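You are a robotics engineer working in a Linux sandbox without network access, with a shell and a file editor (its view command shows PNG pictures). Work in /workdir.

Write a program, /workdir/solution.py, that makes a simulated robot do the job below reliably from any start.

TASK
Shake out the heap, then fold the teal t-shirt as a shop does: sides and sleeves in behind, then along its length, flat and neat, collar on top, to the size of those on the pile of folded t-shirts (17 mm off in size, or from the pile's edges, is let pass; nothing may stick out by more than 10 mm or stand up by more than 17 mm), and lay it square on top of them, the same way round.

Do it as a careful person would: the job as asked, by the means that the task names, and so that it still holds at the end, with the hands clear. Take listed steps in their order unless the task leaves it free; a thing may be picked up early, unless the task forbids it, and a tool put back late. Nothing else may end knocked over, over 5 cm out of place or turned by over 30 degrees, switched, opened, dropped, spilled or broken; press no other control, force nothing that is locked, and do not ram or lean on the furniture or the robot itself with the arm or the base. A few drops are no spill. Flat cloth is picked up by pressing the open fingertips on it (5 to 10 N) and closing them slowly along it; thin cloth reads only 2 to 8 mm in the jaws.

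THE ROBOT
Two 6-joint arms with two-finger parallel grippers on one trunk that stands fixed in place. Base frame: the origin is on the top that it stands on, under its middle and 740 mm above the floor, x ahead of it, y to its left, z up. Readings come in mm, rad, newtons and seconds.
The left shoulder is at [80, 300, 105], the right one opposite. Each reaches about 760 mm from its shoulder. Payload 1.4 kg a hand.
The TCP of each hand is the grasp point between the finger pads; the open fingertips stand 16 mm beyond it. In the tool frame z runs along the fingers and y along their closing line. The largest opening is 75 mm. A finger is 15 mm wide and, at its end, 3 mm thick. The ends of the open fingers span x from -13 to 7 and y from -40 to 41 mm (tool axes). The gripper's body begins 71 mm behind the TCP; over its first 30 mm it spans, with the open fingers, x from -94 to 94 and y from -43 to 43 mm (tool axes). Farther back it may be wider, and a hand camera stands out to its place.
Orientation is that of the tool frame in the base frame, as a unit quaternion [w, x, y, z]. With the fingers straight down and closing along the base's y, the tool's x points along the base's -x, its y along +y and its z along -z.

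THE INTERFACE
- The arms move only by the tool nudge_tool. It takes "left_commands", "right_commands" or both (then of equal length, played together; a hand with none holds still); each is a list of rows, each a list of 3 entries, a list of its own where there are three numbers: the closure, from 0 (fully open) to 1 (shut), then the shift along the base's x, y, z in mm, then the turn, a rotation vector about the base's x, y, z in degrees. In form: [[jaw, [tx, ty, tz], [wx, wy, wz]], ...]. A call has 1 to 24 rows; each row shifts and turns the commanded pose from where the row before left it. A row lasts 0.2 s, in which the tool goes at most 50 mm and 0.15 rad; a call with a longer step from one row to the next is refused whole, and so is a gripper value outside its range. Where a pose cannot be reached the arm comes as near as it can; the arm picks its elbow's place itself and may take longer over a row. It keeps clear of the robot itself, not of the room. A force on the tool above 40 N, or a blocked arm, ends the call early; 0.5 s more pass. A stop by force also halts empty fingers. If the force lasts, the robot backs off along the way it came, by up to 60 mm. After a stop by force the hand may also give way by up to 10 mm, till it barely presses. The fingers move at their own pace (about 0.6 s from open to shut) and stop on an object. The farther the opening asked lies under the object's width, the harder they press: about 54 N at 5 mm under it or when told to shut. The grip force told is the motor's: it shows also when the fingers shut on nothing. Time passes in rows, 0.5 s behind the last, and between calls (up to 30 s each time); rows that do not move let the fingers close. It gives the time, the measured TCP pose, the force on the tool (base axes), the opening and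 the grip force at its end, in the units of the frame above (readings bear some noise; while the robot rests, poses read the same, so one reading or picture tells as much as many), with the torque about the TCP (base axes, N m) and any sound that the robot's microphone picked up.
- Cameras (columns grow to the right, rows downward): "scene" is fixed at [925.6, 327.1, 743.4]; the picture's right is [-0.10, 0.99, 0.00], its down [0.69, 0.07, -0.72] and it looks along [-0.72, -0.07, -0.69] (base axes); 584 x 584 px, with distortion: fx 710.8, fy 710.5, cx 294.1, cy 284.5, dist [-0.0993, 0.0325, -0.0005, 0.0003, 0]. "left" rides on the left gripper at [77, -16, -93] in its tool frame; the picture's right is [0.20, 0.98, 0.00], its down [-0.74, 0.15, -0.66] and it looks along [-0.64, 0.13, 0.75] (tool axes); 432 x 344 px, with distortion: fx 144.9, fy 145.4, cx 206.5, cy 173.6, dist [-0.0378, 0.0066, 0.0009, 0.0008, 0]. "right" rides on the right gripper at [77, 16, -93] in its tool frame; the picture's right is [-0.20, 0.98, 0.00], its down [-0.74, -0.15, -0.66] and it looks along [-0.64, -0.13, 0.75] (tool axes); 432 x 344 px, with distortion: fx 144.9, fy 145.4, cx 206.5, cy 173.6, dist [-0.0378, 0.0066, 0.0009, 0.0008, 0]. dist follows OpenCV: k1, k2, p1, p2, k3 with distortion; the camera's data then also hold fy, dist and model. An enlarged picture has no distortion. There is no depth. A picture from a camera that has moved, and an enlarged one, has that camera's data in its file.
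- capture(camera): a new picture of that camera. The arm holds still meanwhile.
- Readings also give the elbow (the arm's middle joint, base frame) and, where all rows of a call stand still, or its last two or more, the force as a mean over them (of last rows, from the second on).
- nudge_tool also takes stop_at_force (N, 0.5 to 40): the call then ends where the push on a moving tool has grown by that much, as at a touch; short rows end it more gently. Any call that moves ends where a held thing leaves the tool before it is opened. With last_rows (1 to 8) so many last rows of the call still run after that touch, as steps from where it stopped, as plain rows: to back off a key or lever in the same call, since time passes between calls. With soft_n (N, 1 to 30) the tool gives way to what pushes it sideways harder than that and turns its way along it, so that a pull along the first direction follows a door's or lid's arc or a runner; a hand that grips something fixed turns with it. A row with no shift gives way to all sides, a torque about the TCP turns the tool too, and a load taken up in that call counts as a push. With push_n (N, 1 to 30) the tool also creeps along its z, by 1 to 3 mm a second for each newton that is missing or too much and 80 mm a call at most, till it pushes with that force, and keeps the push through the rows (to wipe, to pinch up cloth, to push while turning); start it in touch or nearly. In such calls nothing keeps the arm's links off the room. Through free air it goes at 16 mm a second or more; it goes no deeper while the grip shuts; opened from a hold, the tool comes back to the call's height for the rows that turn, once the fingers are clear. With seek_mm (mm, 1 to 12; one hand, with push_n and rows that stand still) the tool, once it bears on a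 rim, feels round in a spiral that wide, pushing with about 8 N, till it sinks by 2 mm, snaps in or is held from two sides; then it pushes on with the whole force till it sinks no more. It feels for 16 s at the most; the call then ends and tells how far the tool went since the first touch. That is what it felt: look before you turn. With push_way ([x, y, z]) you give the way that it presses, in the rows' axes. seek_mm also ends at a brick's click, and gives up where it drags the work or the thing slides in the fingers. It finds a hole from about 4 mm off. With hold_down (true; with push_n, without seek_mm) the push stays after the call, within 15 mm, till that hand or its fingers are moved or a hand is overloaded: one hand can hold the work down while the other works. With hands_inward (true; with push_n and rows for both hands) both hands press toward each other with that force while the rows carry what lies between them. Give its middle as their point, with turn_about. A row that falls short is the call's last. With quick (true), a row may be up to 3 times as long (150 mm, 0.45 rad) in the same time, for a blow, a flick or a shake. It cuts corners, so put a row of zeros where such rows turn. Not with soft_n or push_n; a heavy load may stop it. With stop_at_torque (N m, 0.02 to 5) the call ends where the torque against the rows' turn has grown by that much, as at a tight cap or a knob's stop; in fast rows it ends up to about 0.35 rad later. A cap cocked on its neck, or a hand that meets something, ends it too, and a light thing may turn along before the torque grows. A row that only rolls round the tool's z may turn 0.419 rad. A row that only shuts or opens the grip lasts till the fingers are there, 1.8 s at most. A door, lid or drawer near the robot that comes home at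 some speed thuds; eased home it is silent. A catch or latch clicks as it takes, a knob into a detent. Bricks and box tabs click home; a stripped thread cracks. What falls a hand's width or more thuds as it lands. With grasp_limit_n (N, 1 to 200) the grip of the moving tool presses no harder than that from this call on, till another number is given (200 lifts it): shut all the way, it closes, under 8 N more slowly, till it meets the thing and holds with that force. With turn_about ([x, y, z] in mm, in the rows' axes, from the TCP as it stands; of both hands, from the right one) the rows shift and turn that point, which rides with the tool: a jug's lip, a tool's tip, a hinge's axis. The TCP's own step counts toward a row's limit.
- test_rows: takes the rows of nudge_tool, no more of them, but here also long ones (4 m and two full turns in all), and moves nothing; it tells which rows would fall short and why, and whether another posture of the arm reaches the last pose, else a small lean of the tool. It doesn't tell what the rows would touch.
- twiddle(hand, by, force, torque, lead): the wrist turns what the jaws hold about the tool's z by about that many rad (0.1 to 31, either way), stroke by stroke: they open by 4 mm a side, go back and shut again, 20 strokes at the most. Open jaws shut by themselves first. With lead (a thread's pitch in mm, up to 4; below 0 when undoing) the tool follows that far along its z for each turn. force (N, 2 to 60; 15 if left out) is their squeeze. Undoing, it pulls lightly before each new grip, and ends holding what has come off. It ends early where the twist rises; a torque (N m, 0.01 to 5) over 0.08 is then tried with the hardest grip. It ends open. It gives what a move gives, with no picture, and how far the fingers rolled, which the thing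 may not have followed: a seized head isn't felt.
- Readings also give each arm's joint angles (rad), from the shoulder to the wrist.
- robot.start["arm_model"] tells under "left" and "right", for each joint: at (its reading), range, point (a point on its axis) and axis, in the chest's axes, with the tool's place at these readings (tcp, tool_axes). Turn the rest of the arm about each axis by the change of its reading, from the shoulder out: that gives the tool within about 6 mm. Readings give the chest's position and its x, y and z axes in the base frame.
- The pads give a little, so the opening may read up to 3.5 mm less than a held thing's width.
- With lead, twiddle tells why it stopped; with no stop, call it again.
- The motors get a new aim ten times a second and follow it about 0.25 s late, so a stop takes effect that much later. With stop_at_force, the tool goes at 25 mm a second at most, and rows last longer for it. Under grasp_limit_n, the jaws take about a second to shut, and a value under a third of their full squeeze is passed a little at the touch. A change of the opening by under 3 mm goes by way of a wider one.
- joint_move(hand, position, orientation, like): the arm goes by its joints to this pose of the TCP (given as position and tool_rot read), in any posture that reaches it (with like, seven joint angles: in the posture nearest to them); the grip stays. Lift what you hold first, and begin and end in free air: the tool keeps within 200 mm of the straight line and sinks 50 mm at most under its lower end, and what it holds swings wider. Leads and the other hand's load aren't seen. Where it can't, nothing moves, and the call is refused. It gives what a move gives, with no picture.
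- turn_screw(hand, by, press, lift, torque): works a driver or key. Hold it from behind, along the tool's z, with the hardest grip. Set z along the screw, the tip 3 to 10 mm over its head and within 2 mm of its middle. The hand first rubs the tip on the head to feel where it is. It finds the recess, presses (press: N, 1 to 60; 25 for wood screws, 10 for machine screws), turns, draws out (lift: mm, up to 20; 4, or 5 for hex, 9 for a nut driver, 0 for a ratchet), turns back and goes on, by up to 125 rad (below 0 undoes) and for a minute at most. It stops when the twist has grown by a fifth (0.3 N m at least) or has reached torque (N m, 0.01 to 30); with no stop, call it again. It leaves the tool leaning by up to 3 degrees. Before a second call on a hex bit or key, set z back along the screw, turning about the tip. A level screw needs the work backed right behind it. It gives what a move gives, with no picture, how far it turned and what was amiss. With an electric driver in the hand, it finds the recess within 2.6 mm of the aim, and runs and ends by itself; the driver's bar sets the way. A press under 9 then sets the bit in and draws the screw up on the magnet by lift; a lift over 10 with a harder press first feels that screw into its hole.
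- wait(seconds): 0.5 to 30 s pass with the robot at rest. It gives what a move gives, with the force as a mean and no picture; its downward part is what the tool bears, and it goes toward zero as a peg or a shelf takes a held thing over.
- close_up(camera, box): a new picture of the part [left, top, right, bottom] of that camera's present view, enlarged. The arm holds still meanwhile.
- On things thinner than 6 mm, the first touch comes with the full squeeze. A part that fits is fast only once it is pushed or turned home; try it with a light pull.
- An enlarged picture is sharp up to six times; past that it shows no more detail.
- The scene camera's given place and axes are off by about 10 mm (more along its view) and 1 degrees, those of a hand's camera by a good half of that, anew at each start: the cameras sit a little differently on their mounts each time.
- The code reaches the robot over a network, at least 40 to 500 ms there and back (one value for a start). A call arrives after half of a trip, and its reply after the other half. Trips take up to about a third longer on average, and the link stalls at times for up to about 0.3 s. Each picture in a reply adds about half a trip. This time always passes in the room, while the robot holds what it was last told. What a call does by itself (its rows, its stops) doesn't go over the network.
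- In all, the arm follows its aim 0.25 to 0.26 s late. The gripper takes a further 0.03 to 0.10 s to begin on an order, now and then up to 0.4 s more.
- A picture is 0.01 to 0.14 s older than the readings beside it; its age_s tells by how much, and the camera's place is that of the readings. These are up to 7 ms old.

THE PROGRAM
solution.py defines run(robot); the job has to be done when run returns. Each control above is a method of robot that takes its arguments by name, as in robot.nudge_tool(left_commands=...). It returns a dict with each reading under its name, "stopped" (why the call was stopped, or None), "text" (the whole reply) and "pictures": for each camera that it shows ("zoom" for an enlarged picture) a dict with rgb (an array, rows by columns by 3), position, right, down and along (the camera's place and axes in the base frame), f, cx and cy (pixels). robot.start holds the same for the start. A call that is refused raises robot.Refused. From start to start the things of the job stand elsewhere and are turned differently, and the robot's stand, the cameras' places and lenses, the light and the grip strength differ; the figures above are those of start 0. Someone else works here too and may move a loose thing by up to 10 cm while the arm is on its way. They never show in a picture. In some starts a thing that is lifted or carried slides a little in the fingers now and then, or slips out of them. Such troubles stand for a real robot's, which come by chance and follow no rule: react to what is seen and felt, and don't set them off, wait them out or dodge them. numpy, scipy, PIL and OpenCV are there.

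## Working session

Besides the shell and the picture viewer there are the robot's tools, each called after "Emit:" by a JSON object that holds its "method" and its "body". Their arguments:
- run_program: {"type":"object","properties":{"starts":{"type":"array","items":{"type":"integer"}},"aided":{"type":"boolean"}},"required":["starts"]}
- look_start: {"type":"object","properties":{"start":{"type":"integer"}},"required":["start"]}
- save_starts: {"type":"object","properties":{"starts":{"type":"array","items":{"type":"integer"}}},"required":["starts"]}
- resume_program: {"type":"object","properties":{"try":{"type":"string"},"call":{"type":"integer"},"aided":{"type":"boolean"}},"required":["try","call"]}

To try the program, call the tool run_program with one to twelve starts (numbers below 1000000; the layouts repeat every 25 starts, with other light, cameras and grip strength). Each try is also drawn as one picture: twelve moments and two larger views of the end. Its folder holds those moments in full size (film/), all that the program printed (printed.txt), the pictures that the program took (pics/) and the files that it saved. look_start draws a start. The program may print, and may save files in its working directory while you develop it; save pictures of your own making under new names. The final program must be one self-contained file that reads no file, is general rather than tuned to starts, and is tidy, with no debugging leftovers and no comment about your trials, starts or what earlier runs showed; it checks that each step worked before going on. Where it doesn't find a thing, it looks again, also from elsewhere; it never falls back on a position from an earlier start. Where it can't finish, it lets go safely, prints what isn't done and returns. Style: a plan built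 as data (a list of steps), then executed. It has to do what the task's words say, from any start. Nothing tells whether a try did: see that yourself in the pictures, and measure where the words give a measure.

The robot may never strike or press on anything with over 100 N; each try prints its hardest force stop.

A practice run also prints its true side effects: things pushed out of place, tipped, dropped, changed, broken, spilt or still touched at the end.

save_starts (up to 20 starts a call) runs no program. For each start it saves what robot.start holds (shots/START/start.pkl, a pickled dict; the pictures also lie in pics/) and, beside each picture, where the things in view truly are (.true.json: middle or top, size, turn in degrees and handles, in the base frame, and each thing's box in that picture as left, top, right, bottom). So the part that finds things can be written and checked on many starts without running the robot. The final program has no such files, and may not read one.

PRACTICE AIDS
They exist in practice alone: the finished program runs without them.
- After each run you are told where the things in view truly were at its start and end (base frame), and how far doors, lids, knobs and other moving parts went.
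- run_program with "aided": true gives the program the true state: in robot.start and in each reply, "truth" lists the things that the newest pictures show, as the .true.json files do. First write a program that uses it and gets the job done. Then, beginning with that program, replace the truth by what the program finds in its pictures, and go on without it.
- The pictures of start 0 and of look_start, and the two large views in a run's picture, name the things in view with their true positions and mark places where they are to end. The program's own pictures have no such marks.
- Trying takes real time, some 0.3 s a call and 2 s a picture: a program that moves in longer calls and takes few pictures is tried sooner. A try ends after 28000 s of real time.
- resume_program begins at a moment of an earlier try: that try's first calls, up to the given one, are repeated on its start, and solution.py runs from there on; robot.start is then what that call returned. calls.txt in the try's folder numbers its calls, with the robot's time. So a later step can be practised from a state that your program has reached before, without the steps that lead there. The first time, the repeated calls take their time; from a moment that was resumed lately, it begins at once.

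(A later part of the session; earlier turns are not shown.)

```bash
cd /workdir; ls; ls dev; ls runs | tail -20; cat dev/arm.py
```

```text
dev
pics
runs
shots
solution.py
start0
__pycache__
arm.py
bot2.py
bot3.py
bot4.py
exp_final1.py
fitcol.py
geo.py
jerr.py
kin.py
lg.sh
m1.png
manh.py
mock.py
mont.py
rect.py
see.py
srect.py
survey_search.py
t1.py
two.sh
024_start8
025_start8
026_start8
027_start8
028_start8
029_start8
030_start8
031_start8
032_start8
033_start8
034_start8
035_start8
036_start8
037_start8
038_start8
039_start8
040_start8
041_start1
041_start12
041_start8
import math
import numpy as np
from scipy.spatial.transform import Rotation

HANDS = ('left', 'right')
UP = np.array([0.0, 0.0, 1.0])

# ---------------------------------------------------------------- arm model (mm, rad)

BASE = {'left': np.array([60.0, 300.0, 105.0]), 'right': np.array([60.0, -300.0, 105.0])}
MIRROR = {'left': -1, 'right': 1}
UPPER_ARM, FOREARM, WRIST, ELBOW_OFFSET = 264.0, 252.25, 74.0, 0.2403
TCP = np.array([44.5, 0.0, 166.0])       # from the wrist's hub, tool axes
TIP = np.array([-3.0, 0.0, 16.0])        # middle between the fingertips, from the TCP
LOW = np.array([-2.58, -0.75, 0.45, -1.536, -1.535, -2.059])
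HIGH = np.array([2.58, 2.059, 3.054, 1.536, 1.535, 2.059])
HAND_BALLS = np.array([[0, 0, -150], [0, 0, -100], [70, 0, -90], [-70, 0, -90], [0, 0, -45], [0, 0, 0], [85, 0, -100.0]])
RADII = np.array([48, 48, 48, 72, 28, 28, 28, 28, 28, 40, 62, 25, 25, 15, 22, 16, 13, 12.0])
HAND_CORNERS = np.array([[x, y, -71.0] for x in (-94, 94) for y in (-43, 43)])


def heading(angle):
    """Level unit vector at an angle in degrees."""
    return np.array([math.cos(math.radians(angle)), math.sin(math.radians(angle)), 0.0])


def bearing(v):
    return math.degrees(math.atan2(v[1], v[0]))


def wrap(angle, turn=360):
    return (angle + turn / 2) % turn - turn / 2


def attitude(yaw, tilt=0.0, lean=0.0):
    """Tool axes for a pinched ridge along `yaw`: the fingers tilt toward it and lean to its left."""
    return Rotation.from_euler('ZXY', [yaw, lean, -tilt], degrees=True).as_matrix() @ np.diag([-1.0, 1.0, -1.0])


def chain(hand, q):
    """TCP, tool axes and the centres of the balls that cover the arm, for joints of any leading shape."""
    a, b, c, d, e, f = np.moveaxis(np.asarray(q, float)[..., None], -2, 0)
    out = np.concatenate([np.cos(a), np.sin(a), 0 * a], -1)
    side = np.concatenate([-np.sin(a), np.cos(a), 0 * a], -1)

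    def way(angle):
        return out * np.sin(angle) + UP * np.cos(angle)

    def between(start, end, shares):
        return start[..., None, :] + (end - start)[..., None, :] * shares[:, None]

    shoulder = BASE[hand] + 20 * out
    elbow = shoulder + UPPER_ARM * way(b)
    wrist = elbow + FOREARM * way(b + c - ELBOW_OFFSET)
    x, z = way(b + c + d + math.pi / 2), way(b + c + d)
    hub = wrist + WRIST * z
    y, z = side * np.cos(e) + z * np.sin(e), z * np.cos(e) - side * np.sin(e)
    x, y = x * np.cos(f) + y * np.sin(f), y * np.cos(f) - x * np.sin(f)
    axes = np.stack([x, y, z], -1)
    tcp = hub + axes @ TCP
    balls = [between(shoulder, elbow, np.arange(2, 6) / 5), between(elbow, wrist, np.arange(1, 7) / 6),
             hub[..., None, :], tcp[..., None, :] + HAND_BALLS @ np.swapaxes(axes, -1, -2)]
    return tcp, axes, np.concatenate(balls, -2)


def fingertips(hand, q):
    tcp, axes, _ = chain(hand, q)
    return tcp + axes @ TIP


def gaps(first, second):
    """For each ball of one arm, the room to the other arm."""
    distance = np.linalg.norm(first[..., :, None, :] - second[..., None, :, :], axis=-1)
    return (distance - RADII[:, None] - RADII).min(-1)


def first_guess(hand, point, yaw):
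    """Joints with the fingers about over a point and the ridge about along yaw."""
    toward = point - BASE[hand]
    far = np.clip((np.hypot(*toward[:2]) - 200) / 450, 0, 1)
    roll = np.clip(wrap(bearing(toward) - yaw), -105, 105)
    return np.array([math.radians(bearing(toward)), 1.2 * far, 2.2 - 1.5 * far, 0.9 - 0.4 * far, 0.0, math.radians(roll)])


def settle(joints, goals, room, inertia=1.0):
    """Joints that best meet the goals, from the given ones on, and the cost that is left.

    A goal is (fingertip point, tool axes, three weighted base directions along which a turn counts).
    Hands without a goal stay as they are and are kept clear of."""
    moved = [hand for hand in HANDS if hand in goals]
    before = np.concatenate([joints[hand] for hand in moved])
    parked = {hand: chain(hand, joints[hand])[2] for hand in joints if hand not in goals}
    low, high = np.tile(LOW, len(moved)) + 0.07, np.tile(HIGH, len(moved)) - 0.07

    def misfit(x):
        parts, balls = [inertia * (x - before), 400 * (x - np.clip(x, low, high))], dict(parked)
        for i, hand in enumerate(moved):
            point, wanted, weights = goals[hand]
            tcp, axes, balls[hand] = chain(hand, x[:, 6 * i:6 * i + 6])
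            turn = Rotation.from_matrix(axes @ wanted.T).as_rotvec()
            corners = tcp[:, None, 2] + axes[:, 2] @ HAND_CORNERS.T
            pole = np.linalg.norm(balls[hand][..., :2], axis=-1) - RADII
            parts += [2 * (tcp + axes @ TIP - point), turn @ weights.T,
                      0.5 * np.maximum(0, min(point[2], 45) + 25 - corners), 0.5 * np.maximum(0, 70 - pole)]
        if len(balls) == 2:
            parts.append(0.6 * np.maximum(0, room - gaps(balls['left'], balls['right'])))
        return np.concatenate(parts, 1)

    x, size = before.copy(), len(before)
    for _ in range(40):
        errors = misfit(np.vstack([x, x + 1e-5 * np.eye(size)]))
        slope = (errors[1:] - errors[0]).T / 1e-5
        steps = [-np.linalg.solve(slope.T @ slope + damping * np.eye(size), slope.T @ errors[0]) for damping in (1, 30, 1e3, 3e4, 1e6)]
        trials = x + np.array([step * min(1, 0.4 / max(np.abs(step).max(), 1e-9)) for step in steps] + [0 * x])
        costs = (misfit(trials) ** 2).sum(1)
        x = trials[costs.argmin()]
        if costs[-1] - costs.min() < 0.002 + 0.001 * costs.min():
            break
    return dict(joints, **{hand: x[6 * i:6 * i + 6] for i, hand in enumerate(moved)}), costs.min()


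def firmness(yaw, lean, tilt, swing):
    """Weights on turns about the ridge, about the closing line and about the vertical."""
    return np.array([lean * heading(yaw), tilt * heading(yaw + 90), swing * UP])
```

```bash
cd /workdir; cat dev/bot4.py; cat dev/exp_final1.py; cat solution.py
```

```text
import sys; sys.path.insert(0,'/workdir/dev')
from bot3 import *
import arm as A
from arm import heading,bearing,attitude,chain,fingertips,settle,firmness,first_guess,gaps,UP
ROOM=66
def stance(Q,T,flip,tilt):
    "T: hand -> (point, ridge yaw); returns joints on the cloth, cost"
    Q=dict(Q); G={}
    for h,(p,yaw) in T.items():
        yaw=yaw+180*flip[h]; p=np.r_[p[:2],0]; Q[h]=first_guess(h,p,yaw); G[h]=(p+UP*30,attitude(yaw,tilt[h]),firmness(yaw,200,6,30))
    Q,c=settle(Q,G,ROOM,.1)
    for h in T:
        y=bearing(np.cross(chain(h,Q[h])[1][:,1],UP)); G[h]=(G[h][0],attitude(y,tilt[h]),firmness(y,200,6,0)); 
    return Q,c
def route(Q,W,lean=None,step=20,firm=(8,20,20),yaw=None):
    "W: hand -> fingertip waypoints; the grips turn with the line between the hands; lean: hand -> degrees at each waypoint, toward the left of the line right->left"
    hs=list(W); P={h:np.array([fingertips(h,Q[h])]+list(W[h])) for h in hs}; R0={h:chain(h,Q[h])[1] for h in hs}
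    d=np.r_[0,np.cumsum(np.max([np.linalg.norm(np.diff(P[h],axis=0),axis=1) for h in hs],0)+1e-6)]; ts=np.linspace(0,d[-1],math.ceil(d[-1]/step)+1)
    X={h:np.stack([np.interp(ts,d,P[h][:,i]) for i in range(3)],1) for h in hs}
    if len(hs)==2: e=X['left']-X['right']; ang=np.degrees(np.unwrap(np.arctan2(e[:,1],e[:,0])))
    else: ang=np.full(len(ts),yaw if yaw is not None else bearing(-R0[hs[0]][:,0]))
    def leaning(h):
        z=R0[h][:,2]; return math.degrees(math.atan2(z@heading(ang[0]+90),-z[2]))
    L={h:np.interp(ts,d,np.r_[leaning(h),lean[h] if lean else [0]*(len(d)-1)]) for h in hs}
    out=[]; cost=0
    for i in range(1,len(ts)):
        G={}
        for h in hs:
            R=Rot.from_rotvec(heading(ang[i])*(L[h][i]-L[h][0]),degrees=True).as_matrix()@rz(math.radians(ang[i]-ang[0]))@R0[h]
            G[h]=(X[h][i],R,firmness(ang[i],*firm))
        Q,c=settle(Q,G,ROOM,4); out.append(Q); cost+=c
    miss=max(np.linalg.norm(fingertips(h,q[h])-X[h][i+1]) for i,q in enumerate(out) for h in hs)
    return out,cost/len(out),miss
def describe(h,q,yaw):
    R=chain(h,q)[1]; z=R[:,2]; e=Rot.from_matrix(rz(-math.radians(yaw))@R@R0.T).as_euler('XYZ',degrees=True); return f'{h[0]} lean {e[0]:.0f} tilt {-e[1]:.0f} twist {e[2]:.0f}'
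def best(b,T,W,lean=None,tilts=(-15,0,20,40)):
    import itertools
    opts={}
    for h in T:
        o=[]
        for f in(0,1):
            for t in tilts:
                Q,c=stance({},{h:T[h]},{h:f},{h:t}); o.append((c,f,t))
        m=min(o)[0]; opts[h]=[v[1:] for v in o if v[0]<m+60]
    res=[]
    for combo in itertools.product(*opts.values()):
        Q,c=stance(b.q,T,{h:v[0] for h,v in zip(T,combo)},{h:v[1] for h,v in zip(T,combo)})
        if any(np.abs(np.r_[Q['left']-r[1]['left'],Q['right']-r[1]['right']]).max()<.12 for r in res): continue
        out,c2,miss=route(Q,W,lean,step=90); res.append((c+c2,Q,combo,c,c2,miss))
    res.sort(key=lambda v:v[0]); say('  best',[(r[2],round(r[3]),round(r[4]),round(r[5])) for r in res[:3]]); return res[0][1]
class B4(B3):
    def tip(s,h): return fingertips(h,s.q[h])
    def go(s,W,tag,lean=None,step=20,**k):
        out,c,miss=route(s.q,W,lean,step,**k); Q=out[-1]; e=fingertips('left',Q['left'])-fingertips('right',Q['right'])
        say('  route',round(c),'miss',round(miss,1),'gap',round(min(gaps(chain('left',q['left'])[2],chain('right',q['right'])[2]).min() for q in out)),[describe(h,Q[h],bearing(e)) for h in W])
        return s.play({h:[q[h] for q in out] for h in W},tag)
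    def column(s,Q,hs,zs):
        "the stance Q moved to these fingertip heights"
        out=[]; G={h:(fingertips(h,Q[h]),chain(h,Q[h])[1]) for h in hs}
        for z in zs:
            Q,_=settle(Q,{h:(np.r_[G[h][0][:2],z[h] if isinstance(z,dict) else z],G[h][1],firmness(bearing(np.cross(G[h][1][:,1],UP)),200,30,60)) for h in hs},ROOM-8,1); out.append(Q)
        return out
    def grab(s,Q,hs,jaw=.5,rows=1,floor=0,deep=7,least=.8):
        say('  stance',[describe(h,Q[h],bearing(np.cross(chain(h,Q[h])[1][:,1],UP)))+' yaw %.0f'%bearing(np.cross(chain(h,Q[h])[1][:,1],UP)) for h in hs])
        low={h:floor-(deep+max(0,np.hypot(*(fingertips(h,Q[h])-BASE[h])[:2])-200)/40)+10*abs(chain(h,Q[h])[1][2,0])+(3 if h=='right' else 0) for h in hs}
        s.travel({h:s.column(Q,hs,[floor+70])[0][h] for h in hs},'over')
        s.play({h:[(q[h],jaw) for q in s.column(Q,hs,[floor+58,floor+48])] for h in hs},'hover')
        for k in range(3):
            C=s.column(dict(s.q,**{h:Q[h] for h in hs}),hs,[floor+34]+[{h:low[h]-6*k+u for h in hs} for u in(30,22,16,11,5,0)])
            s.play({h:[(C[0][h],jaw)]*(3 if k else 1)+[q[h] for q in C[1:]] for h in hs},'down')
            s.play({h:[(s.q[h],jaw+(1-jaw)*t/rows) for t in range(1,rows+1)] for h in hs},'close')
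            hs=[h for h in hs if s.last[h+'_opening']<least]
            if not hs: return True
        return False
    def release(s,hs,jaw=.4,by=None):
        s.play({h:[(s.q[h],jaw)] for h in hs},'open'); Q=s.q; out=[]; G={h:(s.tip(h),chain(h,Q[h])[1]) for h in hs}
        by={h:np.zeros(3) for h in hs}|(by or {})
        for u,z in([(.25,0),(.5,0),(.75,0),(1,0)] if any(np.any(v) for v in by.values()) else [])+[(1,20),(1,45),(1,70)]:
            Q,_=settle(Q,{h:(G[h][0]+by[h]*u+UP*z,G[h][1],8*np.eye(3)) for h in hs},ROOM,2); out.append(Q)
        s.play({h:[q[h] for q in out] for h in hs},'up')
def start(robot,run=None,tag=None):
    b=B4(robot); b.scene=pickle.load(open('/workdir/shots/8/start.pkl','rb'))['pictures']['scene']
    if run is None: b.sync(); return b
    L=[l for l in pickle.load(open(f'/workdir/runs/{run}_start8/log.pkl','rb'))['log'] if l['tag']==(tag or l['tag'])][-1]; b.q=dict(L['q']); b.cmd=dict(L['cmd']); b.jaw={h:1. for h in HANDS}
    return b
import sys,os; sys.path.insert(0,'/workdir/dev')
from bot4 import *
def run(robot):
    b=start(robot); t0=time.time(); look(b,BOX); S={'left':1,'right':-1}
    at=place(np.array([411,197.]),-89.5); pl=place(np.array([278,-161.]),-46); box=[[x,y,z] for x in(130,450) for y in(-340,50) for z in (0,200)]; W=77
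    T={h:(at(0,W*S[h]),.5) for h in S}
    lift={h:[at(0,(W+2)*S[h],60),at(0,(W+2)*S[h],150),at(0,(W+2)*S[h],262)] for h in S}
    move={h:[pl(-135,(W+2)*S[h],262)] for h in S}
    lay={h:[pl(-125,(W+2)*S[h],242),pl(40,(W+2)*S[h],92),pl(84,(W+2)*S[h],60)] for h in S}
    lean={'left':[0,20,30],'right':[0,40,50]}
    Q=best(b,T,{h:lift[h]+move[h]+lay[h] for h in S},{h:[0]*4+lean[h] for h in S}); say(time.time()-t0)
    if not b.grab(Q,HANDS,jaw=0,rows=10,floor=3): return
    b.go({h:lift[h][:2] for h in S},'lift',step=14); look(b,[at(i,j,z) for i in(-200,200) for j in(-170,170) for z in(0,230)])
    b.go({h:lift[h][2:] for h in S},'lift',step=14); look(b,[at(i,j,z) for i in(-150,150) for j in(-170,170) for z in(0,300)])
    b.go(move,'move',step=25); look(b,box)
    b.go(lay,'lay',lean,step=13); look(b,box); b.pic('left'); b.pic('right')
    b.release(HANDS,jaw=.5,by={h:heading(-46)*45+UP*8 for h in S}); b.travel({'left':np.array([0.9,-0.15,1.0,1.44,0,0]),'right':np.array([0.18,-0.31,1.07,1.44,-0.2,1.95])}); look(b,box)
    zoom(b,'right',[pl(i*160,j*140,42) for i in(-1,1) for j in(-1,1)]); say(b.teal()); b.save(); say(time.ctime())
import sys,os; sys.path.insert(0,'/workdir/dev')
from bot4 import *
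def run(robot):
    b=B4(robot); b.sync(); rng=np.random.default_rng(int(os.getcwd().split('start')[-1])); D=[]; t0=time.time(); S={'left':1,'right':-1}
    while len(D)<450 and time.time()-t0<420:
        m=np.array([rng.uniform(200,520),rng.uniform(-250,300),rng.uniform(30,280)]); th=rng.uniform(-15,110); sep=np.arange(320,70,-13.); P={}
        for h in HANDS:
            for k in range(30):
                R=attitude(th+180*rng.integers(2)+rng.normal(0,25),rng.uniform(-40,45),rng.uniform(-45,45)); q=[ik(h,m+heading(th)*S[h]*s/2,R) for s in sep]
                if min(map(margin,q))>.05: P[h]=q; break
        if len(P)<2: continue
        args={}
        for h in HANDS:
            Q=[b.q[h]+(P[h][0]-b.q[h])*u for u in(0,.25,.5,.75)]+P[h]; F=[fk(h,q) for q in Q]
            args[h+'_commands']=[[0.,[float(v) for v in c[0]-a[0]],[float(v) for v in Rot.from_matrix(c[1]@a[1].T).as_rotvec(degrees=True)]] for a,c in zip(F,F[1:])]
        try: r=robot.test_rows(**args); D.append((P,r['text']))
        except robot.Refused as e: say('refused',e)
    pickle.dump(D,open('data.pkl','wb')); say(len(D),time.time()-t0)
```

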